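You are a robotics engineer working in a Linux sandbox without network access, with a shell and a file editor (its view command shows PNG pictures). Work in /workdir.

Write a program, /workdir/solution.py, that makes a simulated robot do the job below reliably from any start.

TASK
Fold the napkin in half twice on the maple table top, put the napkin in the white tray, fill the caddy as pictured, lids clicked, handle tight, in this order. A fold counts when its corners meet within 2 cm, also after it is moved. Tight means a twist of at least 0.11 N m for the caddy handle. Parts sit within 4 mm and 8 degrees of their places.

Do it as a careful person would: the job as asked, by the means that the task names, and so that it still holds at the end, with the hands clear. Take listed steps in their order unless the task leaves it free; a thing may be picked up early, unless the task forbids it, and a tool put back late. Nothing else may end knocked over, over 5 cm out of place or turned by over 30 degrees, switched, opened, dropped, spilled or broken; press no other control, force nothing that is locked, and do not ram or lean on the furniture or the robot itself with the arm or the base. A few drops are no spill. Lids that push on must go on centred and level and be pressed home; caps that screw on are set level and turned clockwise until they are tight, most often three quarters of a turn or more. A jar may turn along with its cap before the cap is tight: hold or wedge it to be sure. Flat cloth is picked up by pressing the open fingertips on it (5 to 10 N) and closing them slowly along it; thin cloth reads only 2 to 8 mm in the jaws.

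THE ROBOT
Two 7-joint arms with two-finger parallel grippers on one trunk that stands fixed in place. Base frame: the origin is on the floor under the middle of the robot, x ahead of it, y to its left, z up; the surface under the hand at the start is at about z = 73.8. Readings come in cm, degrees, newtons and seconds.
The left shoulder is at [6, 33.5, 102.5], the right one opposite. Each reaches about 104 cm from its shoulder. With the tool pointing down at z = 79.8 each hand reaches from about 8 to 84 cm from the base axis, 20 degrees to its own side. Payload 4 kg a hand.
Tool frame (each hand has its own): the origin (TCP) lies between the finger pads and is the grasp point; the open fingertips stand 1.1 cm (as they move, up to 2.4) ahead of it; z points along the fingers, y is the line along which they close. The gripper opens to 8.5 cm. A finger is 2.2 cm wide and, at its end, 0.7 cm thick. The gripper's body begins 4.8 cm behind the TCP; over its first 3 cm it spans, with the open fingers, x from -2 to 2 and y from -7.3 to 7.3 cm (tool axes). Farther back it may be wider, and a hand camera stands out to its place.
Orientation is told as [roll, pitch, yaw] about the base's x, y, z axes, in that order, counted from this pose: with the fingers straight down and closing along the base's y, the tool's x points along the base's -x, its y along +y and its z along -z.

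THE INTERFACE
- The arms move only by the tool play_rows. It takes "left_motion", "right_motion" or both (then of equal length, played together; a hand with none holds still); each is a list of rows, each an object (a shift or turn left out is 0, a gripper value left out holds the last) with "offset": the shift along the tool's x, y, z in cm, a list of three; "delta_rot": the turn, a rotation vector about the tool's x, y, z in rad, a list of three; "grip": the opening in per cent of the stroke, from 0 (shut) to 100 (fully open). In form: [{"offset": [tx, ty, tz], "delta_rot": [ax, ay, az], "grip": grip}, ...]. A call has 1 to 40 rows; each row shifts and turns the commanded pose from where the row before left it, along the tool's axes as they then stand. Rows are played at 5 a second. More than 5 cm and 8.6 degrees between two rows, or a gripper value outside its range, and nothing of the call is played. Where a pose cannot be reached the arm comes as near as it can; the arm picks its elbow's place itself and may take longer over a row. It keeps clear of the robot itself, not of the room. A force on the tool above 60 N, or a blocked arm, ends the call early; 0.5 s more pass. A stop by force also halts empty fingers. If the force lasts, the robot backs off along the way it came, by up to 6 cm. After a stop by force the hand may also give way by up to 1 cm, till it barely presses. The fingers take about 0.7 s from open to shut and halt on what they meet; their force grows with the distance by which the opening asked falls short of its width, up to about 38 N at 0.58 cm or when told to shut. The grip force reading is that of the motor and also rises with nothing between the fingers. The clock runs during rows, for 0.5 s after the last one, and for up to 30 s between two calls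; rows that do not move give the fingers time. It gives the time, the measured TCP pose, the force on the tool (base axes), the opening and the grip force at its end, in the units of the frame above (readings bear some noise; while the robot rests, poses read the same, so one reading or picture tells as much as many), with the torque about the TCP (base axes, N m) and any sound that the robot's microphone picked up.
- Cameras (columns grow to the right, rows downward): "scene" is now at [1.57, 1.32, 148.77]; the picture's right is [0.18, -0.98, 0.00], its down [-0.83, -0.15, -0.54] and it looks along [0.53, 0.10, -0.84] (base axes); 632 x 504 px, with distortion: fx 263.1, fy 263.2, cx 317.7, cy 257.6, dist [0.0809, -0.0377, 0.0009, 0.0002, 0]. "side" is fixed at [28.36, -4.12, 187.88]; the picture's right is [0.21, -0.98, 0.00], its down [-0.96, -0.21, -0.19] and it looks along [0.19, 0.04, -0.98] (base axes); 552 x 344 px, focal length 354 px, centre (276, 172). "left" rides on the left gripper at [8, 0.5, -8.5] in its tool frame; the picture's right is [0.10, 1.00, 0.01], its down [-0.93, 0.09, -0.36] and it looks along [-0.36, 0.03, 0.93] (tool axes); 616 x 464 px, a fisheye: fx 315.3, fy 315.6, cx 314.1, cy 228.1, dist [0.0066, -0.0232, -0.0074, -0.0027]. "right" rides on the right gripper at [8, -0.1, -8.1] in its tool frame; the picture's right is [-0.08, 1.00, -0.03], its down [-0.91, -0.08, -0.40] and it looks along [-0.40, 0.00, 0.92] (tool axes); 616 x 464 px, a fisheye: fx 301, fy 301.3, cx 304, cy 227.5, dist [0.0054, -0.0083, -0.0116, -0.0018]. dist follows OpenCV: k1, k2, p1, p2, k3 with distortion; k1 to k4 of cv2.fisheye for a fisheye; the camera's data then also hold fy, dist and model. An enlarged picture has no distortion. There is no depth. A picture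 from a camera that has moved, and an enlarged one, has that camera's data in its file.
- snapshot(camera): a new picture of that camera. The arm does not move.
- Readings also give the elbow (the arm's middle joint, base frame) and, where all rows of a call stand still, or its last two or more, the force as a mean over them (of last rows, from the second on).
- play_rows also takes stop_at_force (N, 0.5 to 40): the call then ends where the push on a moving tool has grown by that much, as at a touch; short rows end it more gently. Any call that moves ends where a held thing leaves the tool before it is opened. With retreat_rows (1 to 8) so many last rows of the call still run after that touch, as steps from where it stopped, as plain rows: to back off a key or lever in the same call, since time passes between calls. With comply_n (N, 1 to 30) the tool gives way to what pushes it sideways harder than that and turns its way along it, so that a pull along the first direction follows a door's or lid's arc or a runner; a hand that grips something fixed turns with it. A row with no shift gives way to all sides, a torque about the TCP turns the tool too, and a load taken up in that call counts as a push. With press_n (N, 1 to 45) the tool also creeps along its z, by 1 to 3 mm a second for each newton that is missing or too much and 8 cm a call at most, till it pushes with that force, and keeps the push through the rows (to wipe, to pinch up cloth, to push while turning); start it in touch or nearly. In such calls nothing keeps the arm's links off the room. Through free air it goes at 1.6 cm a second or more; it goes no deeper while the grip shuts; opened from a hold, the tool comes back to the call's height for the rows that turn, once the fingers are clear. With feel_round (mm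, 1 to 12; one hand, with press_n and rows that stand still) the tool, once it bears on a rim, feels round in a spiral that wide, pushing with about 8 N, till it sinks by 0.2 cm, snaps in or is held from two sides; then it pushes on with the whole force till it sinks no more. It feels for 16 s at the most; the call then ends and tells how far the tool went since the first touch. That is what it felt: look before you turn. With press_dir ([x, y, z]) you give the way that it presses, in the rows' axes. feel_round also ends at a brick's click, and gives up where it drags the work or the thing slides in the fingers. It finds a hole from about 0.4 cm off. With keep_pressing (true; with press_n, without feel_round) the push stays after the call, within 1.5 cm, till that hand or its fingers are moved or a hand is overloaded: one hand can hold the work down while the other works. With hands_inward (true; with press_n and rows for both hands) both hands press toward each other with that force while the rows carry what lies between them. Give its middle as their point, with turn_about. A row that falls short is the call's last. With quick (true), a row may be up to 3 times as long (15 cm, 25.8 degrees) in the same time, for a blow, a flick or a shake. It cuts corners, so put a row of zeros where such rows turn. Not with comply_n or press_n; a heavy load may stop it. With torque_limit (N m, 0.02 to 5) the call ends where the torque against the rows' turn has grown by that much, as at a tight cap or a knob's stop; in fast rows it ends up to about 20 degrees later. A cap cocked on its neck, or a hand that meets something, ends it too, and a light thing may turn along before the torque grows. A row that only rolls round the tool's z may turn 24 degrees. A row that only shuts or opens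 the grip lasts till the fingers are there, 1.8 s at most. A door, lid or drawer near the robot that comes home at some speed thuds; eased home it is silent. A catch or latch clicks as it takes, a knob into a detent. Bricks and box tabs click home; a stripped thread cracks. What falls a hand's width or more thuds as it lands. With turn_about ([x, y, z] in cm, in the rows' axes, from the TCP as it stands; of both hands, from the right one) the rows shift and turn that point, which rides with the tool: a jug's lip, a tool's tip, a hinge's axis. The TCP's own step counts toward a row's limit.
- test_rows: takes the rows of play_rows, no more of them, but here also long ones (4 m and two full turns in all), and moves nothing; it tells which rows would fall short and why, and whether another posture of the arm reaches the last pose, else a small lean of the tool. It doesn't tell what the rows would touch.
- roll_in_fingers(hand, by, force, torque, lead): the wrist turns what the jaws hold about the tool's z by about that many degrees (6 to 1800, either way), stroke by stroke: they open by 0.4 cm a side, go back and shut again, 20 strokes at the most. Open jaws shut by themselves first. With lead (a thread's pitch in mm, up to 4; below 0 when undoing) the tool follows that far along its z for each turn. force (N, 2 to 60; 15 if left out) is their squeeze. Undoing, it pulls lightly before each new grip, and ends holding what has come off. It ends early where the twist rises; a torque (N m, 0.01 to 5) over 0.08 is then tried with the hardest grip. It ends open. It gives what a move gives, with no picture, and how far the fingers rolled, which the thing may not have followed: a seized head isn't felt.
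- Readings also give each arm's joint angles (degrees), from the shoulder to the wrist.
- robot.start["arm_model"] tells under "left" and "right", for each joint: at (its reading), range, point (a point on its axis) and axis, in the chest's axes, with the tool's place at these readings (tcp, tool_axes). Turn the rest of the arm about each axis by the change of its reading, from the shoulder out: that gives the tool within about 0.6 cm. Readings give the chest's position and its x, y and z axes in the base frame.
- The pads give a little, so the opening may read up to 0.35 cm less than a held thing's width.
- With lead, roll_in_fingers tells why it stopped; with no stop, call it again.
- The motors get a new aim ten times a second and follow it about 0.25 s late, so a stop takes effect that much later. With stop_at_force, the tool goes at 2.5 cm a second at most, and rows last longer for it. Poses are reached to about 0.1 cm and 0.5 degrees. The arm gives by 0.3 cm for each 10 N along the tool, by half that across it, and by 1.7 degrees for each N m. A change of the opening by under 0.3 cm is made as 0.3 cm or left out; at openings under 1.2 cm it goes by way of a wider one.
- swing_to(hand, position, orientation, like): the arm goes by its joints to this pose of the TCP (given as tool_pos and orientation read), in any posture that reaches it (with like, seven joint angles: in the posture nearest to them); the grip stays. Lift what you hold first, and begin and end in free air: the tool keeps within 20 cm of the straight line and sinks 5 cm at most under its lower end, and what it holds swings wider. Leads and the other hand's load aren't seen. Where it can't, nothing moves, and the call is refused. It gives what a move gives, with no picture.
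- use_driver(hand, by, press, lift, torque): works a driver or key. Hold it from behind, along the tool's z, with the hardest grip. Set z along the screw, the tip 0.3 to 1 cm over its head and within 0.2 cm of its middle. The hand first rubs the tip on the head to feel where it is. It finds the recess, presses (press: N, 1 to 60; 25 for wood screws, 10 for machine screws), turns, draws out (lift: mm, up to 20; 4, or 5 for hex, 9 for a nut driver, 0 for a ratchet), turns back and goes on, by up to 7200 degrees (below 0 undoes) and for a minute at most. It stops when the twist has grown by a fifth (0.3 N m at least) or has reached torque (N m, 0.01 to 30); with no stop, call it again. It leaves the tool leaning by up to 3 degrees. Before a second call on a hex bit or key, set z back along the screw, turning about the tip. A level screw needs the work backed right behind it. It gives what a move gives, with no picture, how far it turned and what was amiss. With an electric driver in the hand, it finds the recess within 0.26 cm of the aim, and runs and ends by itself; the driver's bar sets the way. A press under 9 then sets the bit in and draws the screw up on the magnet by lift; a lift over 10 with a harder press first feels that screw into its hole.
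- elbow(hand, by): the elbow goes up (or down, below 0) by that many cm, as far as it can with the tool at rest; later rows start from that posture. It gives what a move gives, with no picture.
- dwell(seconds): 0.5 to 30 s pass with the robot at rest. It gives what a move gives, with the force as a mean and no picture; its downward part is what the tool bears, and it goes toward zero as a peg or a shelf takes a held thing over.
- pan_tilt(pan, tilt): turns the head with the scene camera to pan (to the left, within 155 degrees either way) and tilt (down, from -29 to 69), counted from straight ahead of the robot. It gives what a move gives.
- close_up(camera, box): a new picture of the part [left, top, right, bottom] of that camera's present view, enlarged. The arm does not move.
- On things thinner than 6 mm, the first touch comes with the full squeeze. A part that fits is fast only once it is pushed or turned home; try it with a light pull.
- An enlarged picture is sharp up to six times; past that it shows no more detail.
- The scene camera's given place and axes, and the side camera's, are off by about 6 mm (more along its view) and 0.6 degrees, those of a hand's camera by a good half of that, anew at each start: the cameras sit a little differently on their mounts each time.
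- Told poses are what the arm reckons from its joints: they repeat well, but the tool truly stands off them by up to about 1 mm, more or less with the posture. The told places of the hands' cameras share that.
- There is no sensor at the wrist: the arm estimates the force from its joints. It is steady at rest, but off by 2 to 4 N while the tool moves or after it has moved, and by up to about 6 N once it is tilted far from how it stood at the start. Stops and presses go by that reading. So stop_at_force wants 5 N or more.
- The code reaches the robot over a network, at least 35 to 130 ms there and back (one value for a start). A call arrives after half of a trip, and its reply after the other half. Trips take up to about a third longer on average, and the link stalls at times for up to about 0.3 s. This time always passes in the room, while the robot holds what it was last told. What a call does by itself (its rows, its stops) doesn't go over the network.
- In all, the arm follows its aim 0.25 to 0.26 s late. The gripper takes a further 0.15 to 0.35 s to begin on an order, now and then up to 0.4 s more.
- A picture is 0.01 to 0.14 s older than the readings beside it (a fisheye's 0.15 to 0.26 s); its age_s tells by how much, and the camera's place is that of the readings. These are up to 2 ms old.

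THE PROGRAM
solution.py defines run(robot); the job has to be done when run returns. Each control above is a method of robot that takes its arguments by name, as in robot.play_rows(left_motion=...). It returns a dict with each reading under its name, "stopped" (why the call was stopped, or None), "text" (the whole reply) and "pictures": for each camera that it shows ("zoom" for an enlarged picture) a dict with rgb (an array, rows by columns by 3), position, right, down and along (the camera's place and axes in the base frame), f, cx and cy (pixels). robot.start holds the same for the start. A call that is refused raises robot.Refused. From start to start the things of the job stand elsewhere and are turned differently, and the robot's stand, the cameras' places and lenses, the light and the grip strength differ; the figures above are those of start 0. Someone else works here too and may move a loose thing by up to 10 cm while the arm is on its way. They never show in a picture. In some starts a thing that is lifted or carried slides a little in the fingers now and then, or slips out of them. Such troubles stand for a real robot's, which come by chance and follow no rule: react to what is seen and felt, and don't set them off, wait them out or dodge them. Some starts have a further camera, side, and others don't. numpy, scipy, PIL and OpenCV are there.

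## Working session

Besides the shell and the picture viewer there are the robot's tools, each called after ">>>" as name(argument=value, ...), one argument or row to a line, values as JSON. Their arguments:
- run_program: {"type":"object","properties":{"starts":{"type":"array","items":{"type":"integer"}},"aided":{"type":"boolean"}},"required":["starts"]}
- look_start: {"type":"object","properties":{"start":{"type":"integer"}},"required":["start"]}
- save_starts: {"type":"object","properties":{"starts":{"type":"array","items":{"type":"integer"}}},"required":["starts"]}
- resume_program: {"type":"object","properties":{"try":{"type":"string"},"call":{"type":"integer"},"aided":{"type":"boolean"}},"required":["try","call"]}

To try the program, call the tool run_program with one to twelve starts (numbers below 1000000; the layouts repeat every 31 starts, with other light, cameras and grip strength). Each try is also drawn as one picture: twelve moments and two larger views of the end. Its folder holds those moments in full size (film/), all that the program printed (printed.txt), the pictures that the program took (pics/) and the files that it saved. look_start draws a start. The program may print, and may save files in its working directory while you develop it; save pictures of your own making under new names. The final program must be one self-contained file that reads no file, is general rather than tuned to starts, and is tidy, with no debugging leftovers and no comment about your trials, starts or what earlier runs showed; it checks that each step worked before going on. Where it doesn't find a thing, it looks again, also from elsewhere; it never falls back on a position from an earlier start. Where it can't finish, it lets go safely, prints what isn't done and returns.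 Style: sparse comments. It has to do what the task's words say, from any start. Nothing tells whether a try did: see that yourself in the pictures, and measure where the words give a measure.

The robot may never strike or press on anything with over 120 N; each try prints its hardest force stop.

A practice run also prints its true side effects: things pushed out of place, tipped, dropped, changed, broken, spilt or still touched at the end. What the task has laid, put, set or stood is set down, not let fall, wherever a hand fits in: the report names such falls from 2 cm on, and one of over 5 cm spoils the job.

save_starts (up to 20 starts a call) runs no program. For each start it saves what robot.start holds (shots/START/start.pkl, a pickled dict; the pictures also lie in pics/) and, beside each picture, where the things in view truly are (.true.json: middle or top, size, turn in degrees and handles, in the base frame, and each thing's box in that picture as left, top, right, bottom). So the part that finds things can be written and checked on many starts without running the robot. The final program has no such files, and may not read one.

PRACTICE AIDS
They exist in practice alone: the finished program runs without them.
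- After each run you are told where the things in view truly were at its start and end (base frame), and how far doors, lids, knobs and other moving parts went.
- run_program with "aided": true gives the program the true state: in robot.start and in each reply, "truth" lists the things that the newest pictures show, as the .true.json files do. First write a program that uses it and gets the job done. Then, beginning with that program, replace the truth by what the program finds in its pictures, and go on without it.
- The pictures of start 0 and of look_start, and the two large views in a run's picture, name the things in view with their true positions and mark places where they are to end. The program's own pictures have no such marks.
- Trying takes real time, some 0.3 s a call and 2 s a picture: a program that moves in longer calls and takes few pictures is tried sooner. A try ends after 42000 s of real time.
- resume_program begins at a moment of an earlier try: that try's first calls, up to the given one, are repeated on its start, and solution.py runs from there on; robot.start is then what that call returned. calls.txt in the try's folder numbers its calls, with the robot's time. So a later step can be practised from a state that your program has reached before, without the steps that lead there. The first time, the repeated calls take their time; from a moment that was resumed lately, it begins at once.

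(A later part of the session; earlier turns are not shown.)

```bash
cd /workdir && tail -c +29001 src/i_napkin.py
```

```text
force=force)}, goal, site.table.yaw - facing)
                    options.append((plan.cost - hold.worth, arm, plan, facing))
            cost, arm, plan, facing = min(options, key=lambda option: option[0], default=[np.inf] * 4)
            if cost > 250:
                break
            log('take', round(cost), plan.pinches[arm][2:])  # DEV
            if holder and not self.misses:
                draper.carry(dict(xy=draper.station.xy + 2.5 * unit(plan.pinches[arm].xy - draper.station.xy)))
            try:
                draper.pinch(plan, facing)
                self.at_corner[arm] = plan.pinches[arm].anchored
                return True
            except Missed:
                self.misses.append(plan.pinches[arm].xy)
                self.glance() if holder else self.look()
        return False

    def take_hem(self):
        """Pinch two neighbouring corners at once, where they lie free."""
        if self.site.cloth.near_corners():
            first, second = self.site.cloth.near_corners()
            pinches = [self.corner_hold(first, 1).pinch, self.corner_hold(second, 0).pinch]
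            plan = min(self.plan(*pinches), self.plan(*pinches[::-1]), key=lambda plan: plan.cost)
            if plan.cost < 120 and self.is_free(np.array([pinch.xy for pinch in pinches])).all():
                with contextlib.suppress(Missed):
                    self.draper.pinch(plan)
        return bool(self.draper.held)

    def draw_in(self, side, depth, height):
        """Pull the napkin along the lane onto the table. An open one stays at the very edge, where it has the most room."""
        table, goal = self.site.table, -1.2 if len(self.draper.held) == 2 else 3.5
        for _ in range(7):
            self.glance()
            tail = table.local(self.site.cloth.spots)[:, 0].min()
            if self.site.cloth.area < 0.65 * NAPKIN ** 2 or tail > -2.2 and not self.midlines():
                goal = 3.5
            if tail > goal - 1:
                break
            depth += goal - tail
            depth, height = min(depth, 31), height + max(0, depth - 31) / 0.7
            self.draper.carry(dict(xy=table.spot(depth, side), height=height), speed=1.5)

    def trail(self, first, last):
        """Let the napkin hang from one hand and draw its lower end over the table's edge along the lane."""
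        table, lane = self.site.table, self.lane()
        self.draper.hang(lane + first, 42, -4)
        self.draper.carry(dict(height=33), dict(xy=table.spot(12, lane + (first + last) / 2), height=28),
                          dict(xy=table.spot(30, lane + last), height=22, pitch=-10))
        self.draw_in(lane + last, 30, 22)

    def drape(self):
        """Let the napkin hang taut between both hands and lay it out along the lane, unless it is bunched up."""
        draper, lane = self.draper, self.lane()
        draper.hang(lane - 14 + max(20, draper.station.span) / 2, 33, 8)
        draper.stretch(31)
        if draper.station.span < 21:
            draper.let_go([min(draper.held, key=self.at_corner.get)])
        else:
            draper.carry(dict(xy=self.site.table.spot(-5, lane)))
            draper.drag_in(lane, 25, 3)
            self.draw_in(lane, 25, 3)

    def shift_aside(self):
        """Lay the napkin out lengthwise, off the parts that it hides or crowds."""
        site, table, lane = self.site, self.site.table, self.lane()
        avoid = np.vstack([self.hidden] + [site.parts[name].xy for name in self.strays()] * 100)

        def covers(sides):
            start, end = table.spot(4, lane + sides[0]), table.spot(33, lane + sides[1])
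            return np.sum(np.abs((avoid - start) @ perp(unit(end - start))) < 9)

        if self.take_corner():
            self.trail(*min(itertools.product((0, -9, 9), (11, 0, -10)), key=covers))
            self.draper.lay_down()

    def open_up(self):
        """Pass the napkin from hand to hand, each taking its trailing corner, until it hangs open."""
        draper = self.draper
        if not self.take_hem():
            self.take_corner()
        for turns_left in range(5, -1, -1):
            if len(draper.held) == 2:
                with contextlib.suppress(Slipped):
                    self.drape()
            if len(draper.held) == 1:
                self.trail(*next(iter(draper.held)).side * np.array([-4, 7]))
            if not draper.held or not turns_left or len(draper.held) == 2 and self.site.cloth.near_corners():
                break
            if len(draper.held) == 2:
                draper.let_go(list(draper.held)[:1])
            if not self.take_corner():
                break
        if draper.held:
            draper.lay_down()

    def midlines(self):
        """Pairs of points near the ends of the napkin's midline, each with a cost; none unless it lies flat."""
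        cloth = self.site.cloth
        corners = cloth.near_corners() if cloth.area > 0.74 * NAPKIN ** 2 else ()
        if not corners:
            return []
        ends = [[(inset, *cloth.locate(corner, np.array([inset, NAPKIN / 2])[::order])) for inset in (2.7, 4.45, 6.2)]
                for corner, order in zip(corners, (1, -1))]
        return [(5 * (abs(inset_a - 4.2) + abs(inset_b - 4.2)) - 40 * (clear_a + clear_b), a, b)
                for (inset_a, a, clear_a), (inset_b, b, clear_b) in itertools.product(*ends)
                if min(clear_a, clear_b) > 0.35 and abs(norm(a - b) + inset_a + inset_b - NAPKIN) < 2]

    def first_crease(self):
        options = []
        for cost, *ends in self.midlines():
            pinches = [Pinch(xy - 0.13 * self.site.table.inward, heading(ends[0] - ends[1]) + 90, 4.6, 14, False) for xy in ends]
            options += [(cost + plan.cost, plan) for plan in (self.plan(*pinches), self.plan(*pinches[::-1]))]
        log('creases', sorted(round(o[0]) for o in options)[:2]) if options else 0  # DEV
        return min((option for option in options if option[0] < 160), key=lambda option: option[0], default=(0, None))[1]

    def place_for(self, kind, arms):
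        """Where along the table's edge one of these hands best takes overhanging corners."""
        table, lane = self.site.table, self.lane()
        places = [kind(self.draper, arm, table.spot(-OVERHANG, lane + arm.side * side), table.yaw + arm.side * SKEW)
                  for arm in arms for side in range(4, 29, 2)]
        costs = [place.cost() + 0.3 * abs(table.local(place.corner)[1] - lane) for place in places]
        log('places', lane, np.round(costs))  # DEV
        return places[np.argmin(costs)]

    def packet(self):
        """The folded napkin, if its corners meet. Plies that do not meet make it larger than it should be."""
        packet = self.site.cloth.packet(self.site.table.yaw)
        excess = packet.length - NAPKIN / max(1, self.folds)
        if self.folds and -1.2 < excess < 1.6 and 15 < packet.depth < 17.6 and packet.area > 0.92 * packet.length * packet.depth:
            return packet
        return None

    def fold_once(self, hold):
        """Lift the cloth by its midline, so that the halves fall together, and draw it back onto the table."""
        draper, table = self.draper, self.site.table
        self.place = place = self.place_for(Turner, self.site.bot.arms)
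        depth, side = table.local(place.corner + (NAPKIN / 2, 14.4) @ place.frame)
        skew = place.arm.side * SKEW
        draper.pinch(hold)
        draper.hang(side - 0.14 * skew, 16.5)
        draper.stretch(draper.station.span + 2.5)
        hanging(self.site)  # DEV
        draper.drag_in(side - 0.14 * skew, depth, 1.5, skew)
        draper.lay_down()
        self.folds = 1

    def fold_again(self, strip):
        arm, inward = self.place.arm, self.place.frame[1]
        corner, target = strip.hem[::arm.side]
        amiss = -OVERHANG - self.site.table.local(corner)[0]
        if -0.35 < amiss < 0.45:
            Turner(self.draper, arm, corner, strip.yaw).turn_over(target)
            self.folds, self.corners_toward = 2, strip.yaw - 135 * arm.side
        else:
            middle = strip.hem.mean(0) + 7.5 * way(strip.yaw)
            self.draper.slide(middle, strip.yaw + 90, [(middle + (amiss + 0.15 * np.sign(amiss)) * inward, 0)])

    def into_tray(self, square):
        """Slide the napkin's corners over the table's edge, turned so that they lie on the left, and tow it from there."""
        site, table, arm = self.site, self.site.table, self.site.bot.left
        middle = square.hem.mean(0) + 8 * way(square.yaw)
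        toward = self.corners_toward + wrap(square.yaw + 45 - self.corners_toward, 90)
        spin = wrap(table.yaw + SKEW + 135 - toward)
        if site.in_tray(middle, -4.):
            self.draper.slide(middle, square.yaw, [(site.tray.xy, wrap(site.tray.yaw - square.yaw, 90))])
        elif site.in_tray(middle, 4.):
            self.folds = 0
        elif abs(spin) > 12 or abs(table.local(square.hem[0])[0] + OVERHANG + 0.1) > 0.5:
            place = self.place_for(Tower, [arm])
            halfway = [(table.spot(10, self.lane()), spin / 2)] * int(abs(spin) > 45)
            self.draper.slide(middle, square.yaw, [*halfway, (place.corner + (8, 8.4) @ place.frame, spin)])
            self.corners_toward = toward + spin
        else:
            Tower(self.draper, arm, square.hem[0], square.yaw).tow()

    def look(self):
        self.site.survey()
        self.hidden = self.hidden[self.site.cloth.read(self.site.cloth.mask, self.hidden) > 0.5]
        snapshot(self.site); p = self.site.cloth.packet(self.site.table.yaw)  # DEV
        log('packet', self.site.table.local(p.hem).round(1).tolist(), np.round(p[2:], 2)) if self.folds else 0  # DEV

    def glance(self):
        self.site.look_at_cloth(self.site.table.spot(17, self.lane()))
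        snapshot(self.site)  # DEV

    def start_over(self):
        self.folds, is_clear = 0, self.clear_lane()
        hold = self.first_crease()
        if hold:
            self.fold_once(hold)
        elif is_clear:
            self.open_up()
        else:
            self.shift_aside()

    def put_back(self):
        """After a mishap: lay down what is still held."""
        draper = self.draper
        if len(draper.held) == 2:
            draper.let_go([min(draper.held, key=lambda arm: arm.tip[2])])
        with contextlib.suppress(Slipped):
            if draper.held and (draper.station.height > 8 or self.site.table.local(draper.station.xy)[0] < 12):
                self.trail(0, 0)
            if draper.held:
                draper.lay_down()

    def is_done(self):
        return bool(self.folds == 2 and self.packet()) and self.site.in_tray(self.site.cloth.spots, 0.).mean() > 0.97

    def fold_away(self):
        """Take the napkin on step by step, each time from how it is seen to lie."""
        for _ in range(30):
            packet = self.packet()
            try:
                if packet:
                    (self.fold_again if self.folds == 1 else self.into_tray)(packet)
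                else:
                    self.start_over()
            except Trouble as trouble:
                print(f'{trouble}; looking again')
                self.put_back()
            self.look()
            if self.is_done():
                return
            if SPY.over(): break  # DEV
        raise Trouble('the napkin does not lie folded in the tray')
```

```bash
cd /workdir && cat dev/devlib.py dev/u2.py dev/t3.py dev/t4.py dev/mk.sh src/j_main.py; cat dev/queue.json; cat dev/l.sh dev/s.sh dev/s1.sh dev/pv.py
```

```text
# ---- dev helpers ----
import time, pickle, os, re
_LOG = open('log.txt', 'w', buffering=1)
np.set_printoptions(precision=2, suppress=True, linewidth=200)
def log(*a): _LOG.write(' '.join(map(str,a))+'\n')
def print(*a): log('PRINT',SPY.n,*a)
class Spy:
    def __init__(s, robot):
        s._r = robot; s.Refused = robot.Refused; s.n = 0; s.t0 = time.time(); s.truth = {}
        s.resumed = None
        s.start = robot.start
        if 'arm_model' not in robot.start or robot.start.get('time_s', 1) > 0:
            k = int(re.search(r'start(\d+)', os.getcwd()).group(1))
            s.start = pickle.load(open(f'/workdir/dev/starts/{k}.pkl', 'rb')); s.resumed = robot.start
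        else:
            k = int(re.search(r'start(\d+)', os.getcwd()).group(1))
            pickle.dump(dict(robot.start), open(f'/workdir/dev/starts/{k}.pkl', 'wb'))
        s.k = k; s.begin = s.now = robot.start.get('time_s', 0)
        for t in (s.start.get('truth') or []) + (robot.start.get('truth') or []): s.truth[t['name']] = t
    def over(s): return s.now > s.begin + P.get('cap', 600)
    def __getattr__(s, name):
        def f(**kw):
            t = time.time(); s.n += 1
            try: o = getattr(s._r, name)(**kw)
            except s.Refused as e:
                log(f'  #{s.n} {name} REFUSED {e}'); raise
            if s.resumed is not None and not s.begin: s.begin = o.get('time_s', 0)
            s.now = o.get('time_s', s.now)
            for th in o.get('truth') or []: s.truth[th['name']] = th
            hs = [h for h in ('left', 'right') if h + '_motion' in kw or kw.get('hand') == h]
            ex = ' '.join(f"{h[0].upper()} {o[h+'_tool_pos']} {o[h+'_orientation']} F{o[h+'_force']} g{o[h+'_finger_gap']} j{[round(x) for x in o[h+'_joint angles']]}" for h in hs if h + '_tool_pos' in o)
            opt = {k: v for k, v in kw.items() if 'motion' not in k and k not in ('hand', 'position', 'orientation', 'like')}
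            log(f"  #{s.n} {name} {opt or ''} r{time.time()-t:.1f} t{o.get('time_s','')} {ex} {(o.get('stopped') or '')[:150]}")
            return o
        return f
def dev_bot(robot):
    global SPY
    SPY = Spy(robot); bot = Bot(SPY)
    if SPY.resumed is not None:
        bot.state.update(SPY.resumed)
        if 'left_tool_pos' not in SPY.resumed: bot.wait(0.5)
        bot.look('scene')
    return bot
def nap(tag=''):
    n = SPY.truth.get('napkin')
    if n: log('NAP', tag, n['own_corners'], 'open', n['lies_open'], 'top', n['top_z'], {k: v for k, v in n.items() if k not in ('own_corners', 'lies_open', 'top_z', 'box', 'name', 'corners')})
    return n and np.array(n['own_corners'])

FS=[]
_fi=Folder.__init__
def _finit(s,p): _fi(s,p); FS[:]=[s]
Folder.__init__=_finit
def checkpoint(site,tag):
    """state for resume_program"""
    b=site.bot; plain=lambda s:s and tuple(s)
    d=dict(errors=b.errors,whites=b.whites,wood=b.wood,table=dict(site.table.__dict__),caddy=plain(site.caddy),tray=plain(site.tray),parts={n:tuple(p) for n,p in site.parts.items()},
           fitted=site.fitted,ahead=site.ahead,arm=site.arm.name,heap=site.heap,n=SPY.n,F=[(f.folds,f.place and (f.place.arm.name,f.place.corner,f.place.yaw+90*f.place.arm.side),f.corners_toward) for f in FS])
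    pickle.dump(d,open(f'state_{tag}.pkl','wb'))
def restore(site,path):
    d=pickle.load(open(path,'rb')); b=site.bot
    b.errors,b.whites,b.wood=d['errors'],d['whites'],d['wood']; site.table=Table.__new__(Table); site.table.__dict__.update(d['table'])
    site.caddy,site.tray=Sighting(*d['caddy']),Sighting(*d['tray']); site.parts={n:Sighting(*p) for n,p in d['parts'].items()}
    site.fitted,site.ahead,site.arm,site.heap=d['fitted'],d['ahead'],getattr(b,d['arm']),d['heap']; SPY.n+=d['n']
def check(site):
    T=SPY.truth
    nm=lambda n:'caddy handle' if n[1]=='wooden' else n[1]+(' sprinkle shaker' if n[0].endswith('shaker') else ' shaker lid')
    if T: log('CHECK z %.2f'%(site.table.z-T['maple table top']['top'][2]),len(site.parts),np.array([norm(p.xy-T[nm(n)]['centre'][:2]) for n,p in site.parts.items() if nm(n) in T]))
def guarded(f):
    def run(robot):
        try: f(dev_bot(robot))
        except Exception:
            import traceback; log(traceback.format_exc())
    return run
SHOTS=[0]
def snapshot(site):
    """table-aligned top view with mask outline and corners"""
    tb,c=site.table,site.cloth; k=0.14
    S,Tt=np.meshgrid(np.arange(42,-4,-k),np.arange(80,20,-k),indexing='ij')
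    xy=tb.corner+S[...,None]*tb.inward+Tt[...,None]*tb.leftward
    im=c.view.sample(np.dstack([xy,np.full(S.shape,tb.z+.2)])).copy()
    m=c.read(c.mask,xy)>0.5; im[m&~ndimage.binary_erosion(m)]=(0,255,0)
    px=lambda p:tuple(int(v) for v in ((np.array([42,80])-tb.local(p))/k)[::-1])
    for q in c.corners: cv2.circle(im,px(q.xy),7,(255,0,0),1)
    n=SPY.truth.get('napkin')
    if n:
        cs=np.array(n['own_corners'])
        for i,p in enumerate(cs): cv2.putText(im,str(i),px(p),0,0.45,(255,255,0),1)
        D=np.linalg.norm(cs[:,None]-cs,axis=2)
        log('NAP',SHOTS[0],'call',SPY.n,n['lies_open'],*((' '.join('%.1f,%.1f,%.1f'%(*tb.local(p),p[2]-tb.z) for p in cs),'near',np.sort(D,1)[:,1].round(1),'spread %.1f'%D.max()) if np.sort(D,1)[:,1].max()<6 else ()))
    cv2.imwrite(f'pics/9{SHOTS[0]:02d}.png',im[:,:,::-1]); checkpoint(site,SHOTS[0]); dump(site,SHOTS[0]); SHOTS[0]+=1
def dump(site,tag):
    d=dict(site.cloth.view.__dict__); d['rgb']=cv2.imencode('.jpg',d['rgb'],[cv2.IMWRITE_JPEG_QUALITY,98,cv2.IMWRITE_JPEG_SAMPLING_FACTOR,cv2.IMWRITE_JPEG_SAMPLING_FACTOR_444])[1]
    pickle.dump((d,SPY.truth.get('napkin')),open(f'view_{tag}.pkl','wb'))
def resumed(bot,run,tag):
    site=Site(bot); restore(site,f'/workdir/runs/{run}/state_{tag}.pkl'); site.survey(); SHOTS[0]=10*(tag//10+1)
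    F=Folder(Picker(site))
    for f in pickle.load(open(f'/workdir/runs/{run}/state_{tag}.pkl','rb')).get('F',[]):
        F.folds,F.corners_toward=f[0],f[2]; F.place=f[1] and Turner(F.draper,getattr(bot,f[1][0]),*f[1][1:])
    return site,F
def hanging(site,tag='HANG',arms=None):
    if not SPY.truth: return
    b=site.bot; tb=site.table; m=np.mean([a.tip for a in arms or b.arms],0); keep(b.zoom('scene',m-7*UP,16))
    log(tag,' '.join('%.1f,%.1f,%.1f'%(*(tb.local(p)-tb.local(m)),p[2]-m[2]) for p in np.array(SPY.truth['napkin']['own_corners'])))

import json
P={}
def params(**d):
    q=json.load(open('/workdir/dev/queue.json')); P.update(d)
    if q: P.update(q[0]); log('PARAMS',q[0]); json.dump(q[1:],open('/workdir/dev/queue.json','w'))
KEPT=[0]
def keep(view,flip=False):
    cv2.imwrite(f'pics/k{KEPT[0]:02d}.png',view.rgb[::-1,::-1,::-1] if flip else view.rgb[:,:,::-1]); KEPT[0]+=1
def lag(site):
    if not P.get('lag'): return
    b=site.bot; b.wait(0.5); c=np.array(SPY.truth['napkin']['own_corners']); log(' lag',np.linalg.norm(c-b.right.tip,axis=1).round(1),b.left.gap,b.right.gap)
def lag2(site,tag=''):
    b=site.bot; b.wait(0.5); c=site.table.local(np.array(SPY.truth['napkin']['own_corners']))
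    log(' ',tag,'len %.1f lag %.1f %.1f across %.1f %.1f s %.1f %.1f mid %.1f'%(c[0,1]-c[1,1],c[3,1]-c[0,1],c[1,1]-c[2,1],c[3,0]-c[0,0],c[2,0]-c[1,0],c[0,0],c[1,0],c[:,1].mean()-site.table.local(b.right.tip)[1]),b.left.gap,b.right.gap)
def ridge(site):
    if SPY.truth: keep(site.bot.zoom('scene',(site.bot.left.tip+site.bot.right.tip)/2,14))
def corners(site,tag=''):
    if not SPY.truth: return
    site.bot.look('scene'); tb=site.table
    log(' ',tag,' '.join('%.1f,%.1f,%.1f'%(*tb.local(p),p[2]-tb.z) for p in np.array(SPY.truth['napkin']['own_corners'])),'g',site.bot.left.gap,site.bot.right.gap,'call',SPY.n)
def verdict(site):
    if not SPY.truth: return
    site.park(); site.bot.look('scene'); T=SPY.truth; c=T['sprinkle caddy']; z=T['maple table top']['top'][2]; c0=[t for t in SPY.start['truth'] if t['name']=='sprinkle caddy'][0]
    f=lambda n,xy:'%.2f/%.1f'%(norm(np.array(T[n]['centre'][:2])-xy),T[n]['centre'][2]-z) if n in T else '?'
    yaw=site.caddy.yaw+wrap(c['yaw']-site.caddy.yaw,90); w=lambda k:np.array(c['centre'][:2])+spun(WELLS[k],yaw)
    log('END caddy %.1f %d'%(norm(np.subtract(c['centre'],c0['centre'])),wrap(c['yaw']-c0['yaw'])),'H',f('caddy handle',c['centre'][:2]),'S',*[f(k+' sprinkle shaker',w(k)) for k in WELLS],'L',*[f(k+' shaker lid',w(k)) for k in WELLS])
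@guarded
def run(bot):
    params(run='083_start17',tag=4,centre=2.3,gap=4.0,pitch=30,high=1.6,back=3.5)
    site,F=resumed(bot,P['run'],P['tag']); tb=site.table; L,R=bot.arms; D=F.draper
    a,b=site.cloth.near_corners()
    pin=[Pinch(c.xy+P['centre']*way(c.yaw+90*e)+0.85*way(c.yaw+90*(1-e)),c.yaw+90*e,P['gap'],14,True) for c,e in ((a,1),(b,0))]
    D.pinch(min(F.plan(*pin),F.plan(*pin[::-1]),key=lambda p:p.cost)); corners(site,'pinched')
    lane=F.lane()
    D.hang(lane,33,8); D.stretch(31); D.carry(dict(xy=tb.spot(-5,lane))); hanging(site)
    D.drag_in(lane,14,5); D.carry(dict(xy=tb.spot(23,lane),height=10,pitch=-10),speed=1.5)
    F.glance(); corners(site,'half'); hem=site.cloth.packet(tb.yaw); log('hem',tb.local(hem.hem).round(1).tolist(),[tb.local(c.xy).round(1).tolist() for c in site.cloth.near_corners()])
    goal=hem.hem.mean(0)+P['back']*way(hem.yaw)
    D.carry(*[dict(xy=goal+d*way(hem.yaw),height=h,yaw=hem.yaw,pitch=P['pitch']*(1-d/14)) for d,h in ((14,11.5),(11.5,11),(8.5,9),(5.3,5.8),(2.4,3.2),(0,P['high']))],speed=1.5)
    F.glance(); corners(site,'over'); log('tips',[tb.local(x.tip).round(1).tolist() for x in bot.arms],[round(yaw_and_lean(x.axes)[1]@tb.inward) for x in bot.arms])
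    Turner(D,L,goal,0).release(bot.arms)
    F.folds=1; F.look(); keep(bot.zoom('scene',at(goal+4*tb.inward,tb.z),15))
@guarded
def run(bot):
    P['cap']=600
    site=Site(bot)
    site.explore(); site.feel_table(); site.calibrate(); check(site); snapshot(site)
    p=Picker(site); F=Folder(p); log('lane',F.lane())
    try: F.fold_away(); log('NAPKIN DONE')
    except Trouble as t: log('NAPKIN FAILED',t)
    if site.arm is bot.left:
        try: Assembly(p).build()
        finally: verdict(site)
@guarded
def run(bot):
    params(run='061_start25',tag=6,arms='LR',cap=300)
    site,F=resumed(bot,P['run'],P['tag']); tb=site.table; L,R=bot.arms; D=F.draper
    old=F.place_for; F.place_for=lambda k,a: old(k,a if k is Tower else [x for x in bot.arms if x.name[0].upper() in P['arms']])
    try: F.fold_away()
    finally: keep(bot.zoom('scene',at(site.tray.xy,tb.z),14))
#!/bin/bash
# mk.sh exp.py : library + dev helpers + experiment -> solution.py
cd /workdir; cat src/*.py dev/devlib.py "$@" > solution.py; python3 -m py_compile solution.py


def give_up(site):
    """Bring down whatever the hands still hold, and let go of it."""
    for arm in site.bot.arms:
        with contextlib.suppress(Trouble):
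            if arm.gap > 0.08 and arm.reading('gripper_force') > 10:
                arm.move(at(arm.pos, min(arm.pos[2], site.level(2.5))), speed=0.5, stop_at_force=6)
                arm.grip(arm.gap + 1.5)
                arm.move(arm.within_reach(arm.pos + 8 * UP, arm.axes), speed=2)


def run(robot):
    site = Site(Bot(robot))
    to_do = ['fold the napkin twice and put it in the tray', 'fill the caddy']
    try:
        site.explore()
        site.feel_table()
        site.calibrate()
        picker = Picker(site)
        Folder(picker).fold_away()
        del to_do[0]
        Assembly(picker).build()
        print('The napkin lies folded in the tray and the caddy is filled.')
    except Exception as trouble:
        print(f'Stopped: {trouble}. Not done: {"; ".join(to_do)}.')
        give_up(site)
    with contextlib.suppress(Trouble):
        site.park()
[]#!/bin/bash
# l.sh run from to : log lines without pictures
cd /workdir; d=${1:-$(ls runs | tail -1)}; [ "$d" = . ] && d=$(ls runs | tail -1)
awk -v a=${2:-0} -v b=${3:-99999} '/^  #/{n=substr($1,2)+0} n>=a&&n<=b' runs/$d/log.txt | grep -v -E "snapshot|close_up" | sed -E 's/play_rows //; s/ r[0-9.]+ / /; s/, /,/g; s/^ +//' | cut -c1-${4:-230}
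#!/bin/bash
cd /workdir; for d in $(ls runs | tail -${1:-1}); do echo $d; grep -v -E "^  #|^  File|^    |^Traceback|^calib|^strays|^places|^creases|^stretched|^$" runs/$d/log.txt | cut -c1-170; grep -E "REFUSED|stopped" runs/$d/log.txt | grep -v stop_at_force | sed -E 's/play_rows.*(stopped)/\1/' | cut -c1-110; grep "^  #" runs/$d/log.txt | grep -o " t[0-9.]* " | grep -v "t " | tail -1; done; date
#!/bin/bash
# s1.sh run : one-line-ish story
cd /workdir; grep -v -E "^  #|^  File|^    |^Traceback|^calib|^places|^$|^HANG|^take|^hollow" runs/$1/log.txt | sed -E "s/np.float64//g; s/'//g; s/, /,/g; s/ call / c/; s/left/L/g; s/right/R/g; s/pinched/P/; s/stretched/str/; s/NAP /N/" | cut -c1-${2:-130} | uniq | tr '\n' '|'; echo
# pv.py cols width run:idx,idx run:idx ... -> pics/m.png  (idx = file-name prefix)
import sys,glob,cv2,numpy as np
cols,w=int(sys.argv[1]),int(sys.argv[2]); ims=[]
for a in sys.argv[3:]:
    d,ix=a.split(':')
    for i in ix.split(','):
        for f in sorted(glob.glob(f'/workdir/runs/{d}/pics/{i}*.png' if i!='9' else f'/workdir/runs/{d}/pics/9??.png')):
            im=cv2.imread(f); im=cv2.resize(im,(w,int(w*im.shape[0]/im.shape[1])),interpolation=cv2.INTER_AREA)
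            cv2.putText(im,f.split('/')[-3][9:]+' '+f.split('/')[-1][:-4],(3,12),0,0.45,(0,255,0)); ims.append(im)
h=max(i.shape[0] for i in ims); ims=[np.pad(i,((0,h-i.shape[0]),(0,0),(0,0))) for i in ims]
while len(ims)%cols: ims.append(ims[0]*0)
cv2.imwrite('/workdir/pics/m.png',np.vstack([np.hstack(ims[i:i+cols]) for i in range(0,len(ims),cols)]))
```

```bash
cd /workdir && cat src/b_robot.py
```

```text
STROKE = 8.5
UPPER_ARM, FOREARM, WRIST = 42.1, 31.5, 30.95
STRETCH = 72.


class Arm:
    """Readings and kinematics of one arm."""

    def __init__(self, bot, name, model):
        self.bot, self.name = bot, name
        self.side = 1 if name == 'left' else -1
        pivots = np.array(model['point']) + bot.state['chest position']
        self.shoulder = at(pivots[0], pivots[1][2])

    def reading(self, key):
        return np.array(self.bot.state[f'{self.name}_{key}'], float)

    pos = property(lambda self: self.reading('tool_pos'))
    joints = property(lambda self: self.reading('joint angles'))
    force = property(lambda self: self.reading('force'))
    gap = property(lambda self: float(self.reading('finger_gap')))
    tip = property(lambda self: self.pos + self.axes[:, 2] * tip_reach(self.gap))
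    other = property(lambda self: self.bot.right if self.side > 0 else self.bot.left)

    @property
    def axes(self):
        return Rotation.from_euler('xyz', self.reading('orientation'), degrees=True).as_matrix() @ TOOL_DOWN

    def stretch(self, pos, R):
        return norm(pos - WRIST * R[:, 2] - self.shoulder)

    def bearing(self, pos, R=TOOL_DOWN):
        return heading(at(pos, 0) - WRIST * R[:, 2] - self.shoulder)

    def roll_of(self, pos, R):
        """The wrist's roll at a pose, roughly; its stops lie near +-175 degrees."""
        return wrap(yaw_and_lean(R)[0] - self.bearing(pos, R) - self.side * 174)

    def strain(self, pos, axes, yaws):
        """How awkward each of many poses is for the arm."""
        wrists = pos - WRIST * axes[..., 2] - self.shoulder
        stretch = np.linalg.norm(wrists, axis=-1)
        bearing = np.arctan2(wrists[..., 1], wrists[..., 0])
        roll = np.abs(wrap(yaws - np.degrees(bearing) - self.side * 174))
        crook = np.arccos(np.clip((stretch ** 2 + FOREARM ** 2 - UPPER_ARM ** 2) / (2 * stretch * FOREARM), -1, 1))
        slope = np.arcsin(wrists[..., 2] / stretch) - crook
        forearm = np.stack([np.cos(slope) * np.cos(bearing), np.cos(slope) * np.sin(bearing), np.sin(slope)], -1)
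        bend = np.degrees(np.arccos(np.clip((forearm * axes[..., 2]).sum(-1), -1, 1)))
        return (5 * np.maximum(0, stretch - 70) + 60 * np.maximum(0, stretch - STRETCH)
                + 6 * np.maximum(0, 32 - stretch) + 60 * np.maximum(0, 26 - stretch)
                + 2 * np.maximum(0, roll - 130) + 0.03 * roll + 6 * np.maximum(0, bend - 108))

    def within_reach(self, pos, R):
        """The nearest pose on the same level that the arm reaches."""
        wrist = pos - WRIST * R[:, 2] - self.shoulder
        far = norm(wrist[:2])
        return pos - at(unit(wrist[:2]) * max(0., far - np.sqrt(STRETCH ** 2 - wrist[2] ** 2)), 0)

    def path(self, pos, R=None, start=None, speed=4.5, rows=None):
        """Poses on a straight line, the wrist rolling the way round that its stops allow."""
        p0, R0 = start or (self.pos, self.axes)
        pos, R = np.asarray(pos, float), R0 if R is None else R
        (yaw0, lean0), (yaw1, lean1) = yaw_and_lean(R0), yaw_and_lean(R)
        roll0 = self.roll_of(p0, R0)
        if angle_between(R0, self.axes) < 20:
            roll0 += 360 * round((-self.side * self.joints[6] - roll0) / 360)
        swung = wrap(self.bearing(pos, R) - self.bearing(p0, R0))
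        sweep = wrap(yaw1 - yaw0)
        roll1 = roll0 + sweep - swung
        if abs(roll1) > 180 and abs(sweep) > 2:
            sweep -= 360 * np.sign(roll1)
        swing = norm(lean1 - lean0)
        least = int(np.ceil(max(1, norm(pos - p0) / speed, np.hypot(abs(sweep) + 0.4 * swing, swing) / 8)))
        n = max(least, rows or 0)
        return [(p0 + (pos - p0) * s, tool(yaw0 + sweep * s, lean0 + (lean1 - lean0) * s))
                for s in np.arange(1, n + 1) / n]

    def rows(self, poses, gaps=None):
        p0, R0 = self.pos, self.axes
        rows = []
        for i, (p, R) in enumerate(poses):
            rows.append({'offset': (R0.T @ (p - p0)).tolist(), 'delta_rot': rotvec(R0.T @ R).tolist()})
            if gaps is not None:
                rows[-1]['grip'] = float(np.clip(100 * np.broadcast_to(gaps, len(poses))[i] / STROKE, 0, 100))
            p0, R0 = p, R
        return rows

    def play(self, rows, **options):
        return self.bot.play({self: rows}, **options)

    def move(self, pos, R=None, gap=None, speed=4.5, settle=0, **options):
        poses = self.path(pos, R, speed=speed)
        return self.play(self.rows(poses + poses[-1:] * settle, gap), **options)

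    def shift(self, by, **options):
        return self.move(self.pos + by, **options)

    def grip(self, gap):
        return self.play([{'grip': float(np.clip(100 * gap / STROKE, 0, 100))}])

    def raise_elbow(self):
        if abs(self.joints[2]) > 12:
            with contextlib.suppress(Trouble):
                self.bot.call('elbow', hand=self.name, by=25)

    def swing(self, pos, R):
        """Go to a pose by the joints, into the posture with the elbow up."""
        angles = Rotation.from_matrix(R @ TOOL_DOWN).as_euler('xyz', degrees=True)
        posture = [-self.side * self.bearing(pos, R), 30, 0, 70, 0, 80, -self.side * self.roll_of(pos, R)]
        self.bot.call('swing_to', hand=self.name, position=pos.tolist(), orientation=angles.tolist(), like=posture)


class Bot:
    """The robot's controls with its latest readings."""

    def __init__(self, robot):
        self.robot = robot
        self.state = dict(robot.start)
        self.left, self.right = self.arms = [Arm(self, n, robot.start['arm_model'][n]) for n in ('left', 'right')]
        self.views = {name: View(p) for name, p in robot.start['pictures'].items()}
        self.mounts = {a.name: (a.axes.T @ (self.views[a.name].eye - a.pos), self.views[a.name].axes @ a.axes)
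                       for a in self.arms}
        self.errors = {camera: np.zeros(6) for camera in self.views}
        self.whites = {camera: 0j for camera in self.views}
        self.wood = 0j
        self.clicks = 0

    def call(self, control, **arguments):
        try:
            reply = getattr(self.robot, control)(**arguments)
        except self.robot.Refused as refusal:
            raise Trouble(f'the robot refused a move: {refusal}') from refusal
        self.state.update(reply)
        self.clicks += bool(re.search(r'heard.*(snap|click)', reply.get('text') or ''))
        return reply

    def play(self, motions, **options):
        """Play rows of one or both arms; gives why they were stopped, or None."""
        count = max(len(rows) for rows in motions.values())
        for first in range(0, count, 40):
            parts = {f'{arm.name}_motion': (rows + [{}] * (count - len(rows)))[first:first + 40]
                     for arm, rows in motions.items()}
            stopped = self.call('play_rows', **parts, **options)['stopped']
            if stopped:
                return stopped
        return None

    def move_both(self, goals, speed=4.5, gap=None, **options):
        n = max(len(arm.path(*goal, speed=speed)) for arm, goal in goals.items())
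        return self.play({arm: arm.rows(arm.path(*goal, rows=n), gap) for arm, goal in goals.items()}, **options)

    def wait(self, seconds):
        self.call('dwell', seconds=seconds)

    def look(self, camera):
        self.views[camera] = View(self.call('snapshot', camera=camera)['pictures'][camera])
        return self.corrected(camera, self.views[camera])

    def corrected(self, camera, view):
        view = view.remounted(self.errors[camera], self.lens(camera).axes)
        view.white, view.wood = self.whites[camera], self.wood
        return view

    def lens(self, camera):
        """The camera's present geometry as told, without taking a picture."""
        view = copy.copy(self.views[camera])
        if camera in self.mounts:
            arm = getattr(self, camera)
            view.eye, view.axes = arm.pos + arm.axes @ self.mounts[camera][0], self.mounts[camera][1] @ arm.axes.T
        return view

    def enlarge(self, camera, middle, share):
        size = self.views[camera].size
        half = size * share / 2
        middle = np.clip(middle, half, size - half)
        box = [int(round(v)) for v in (*(middle - half), *(middle + half))]
        return self.corrected(camera, View(self.call('close_up', camera=camera, box=box)['pictures']['zoom']))

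    def zoom(self, camera, point, radius):
        lens = self.lens(camera)
        offset = np.asarray(point) - lens.eye
        depth = norm(offset) if camera in self.mounts else (offset @ lens.axes[2]) ** 2 / norm(offset)
        share = np.clip(2 * lens.focal[0] * np.arctan(radius / depth) / lens.size[1], 1 / 6, 0.9)
        return self.enlarge(camera, lens.project(point), share)

    def panorama(self):
        whole, share = self.look('scene'), 0.27
        middles = np.array(list(itertools.product((-1.5, -0.5, 0.5, 1.5), (0.5, -0.5)))) * 0.88 * share * whole.size
        return stitch(whole, [self.enlarge('scene', whole.centre + middle, share) for middle in middles])
```

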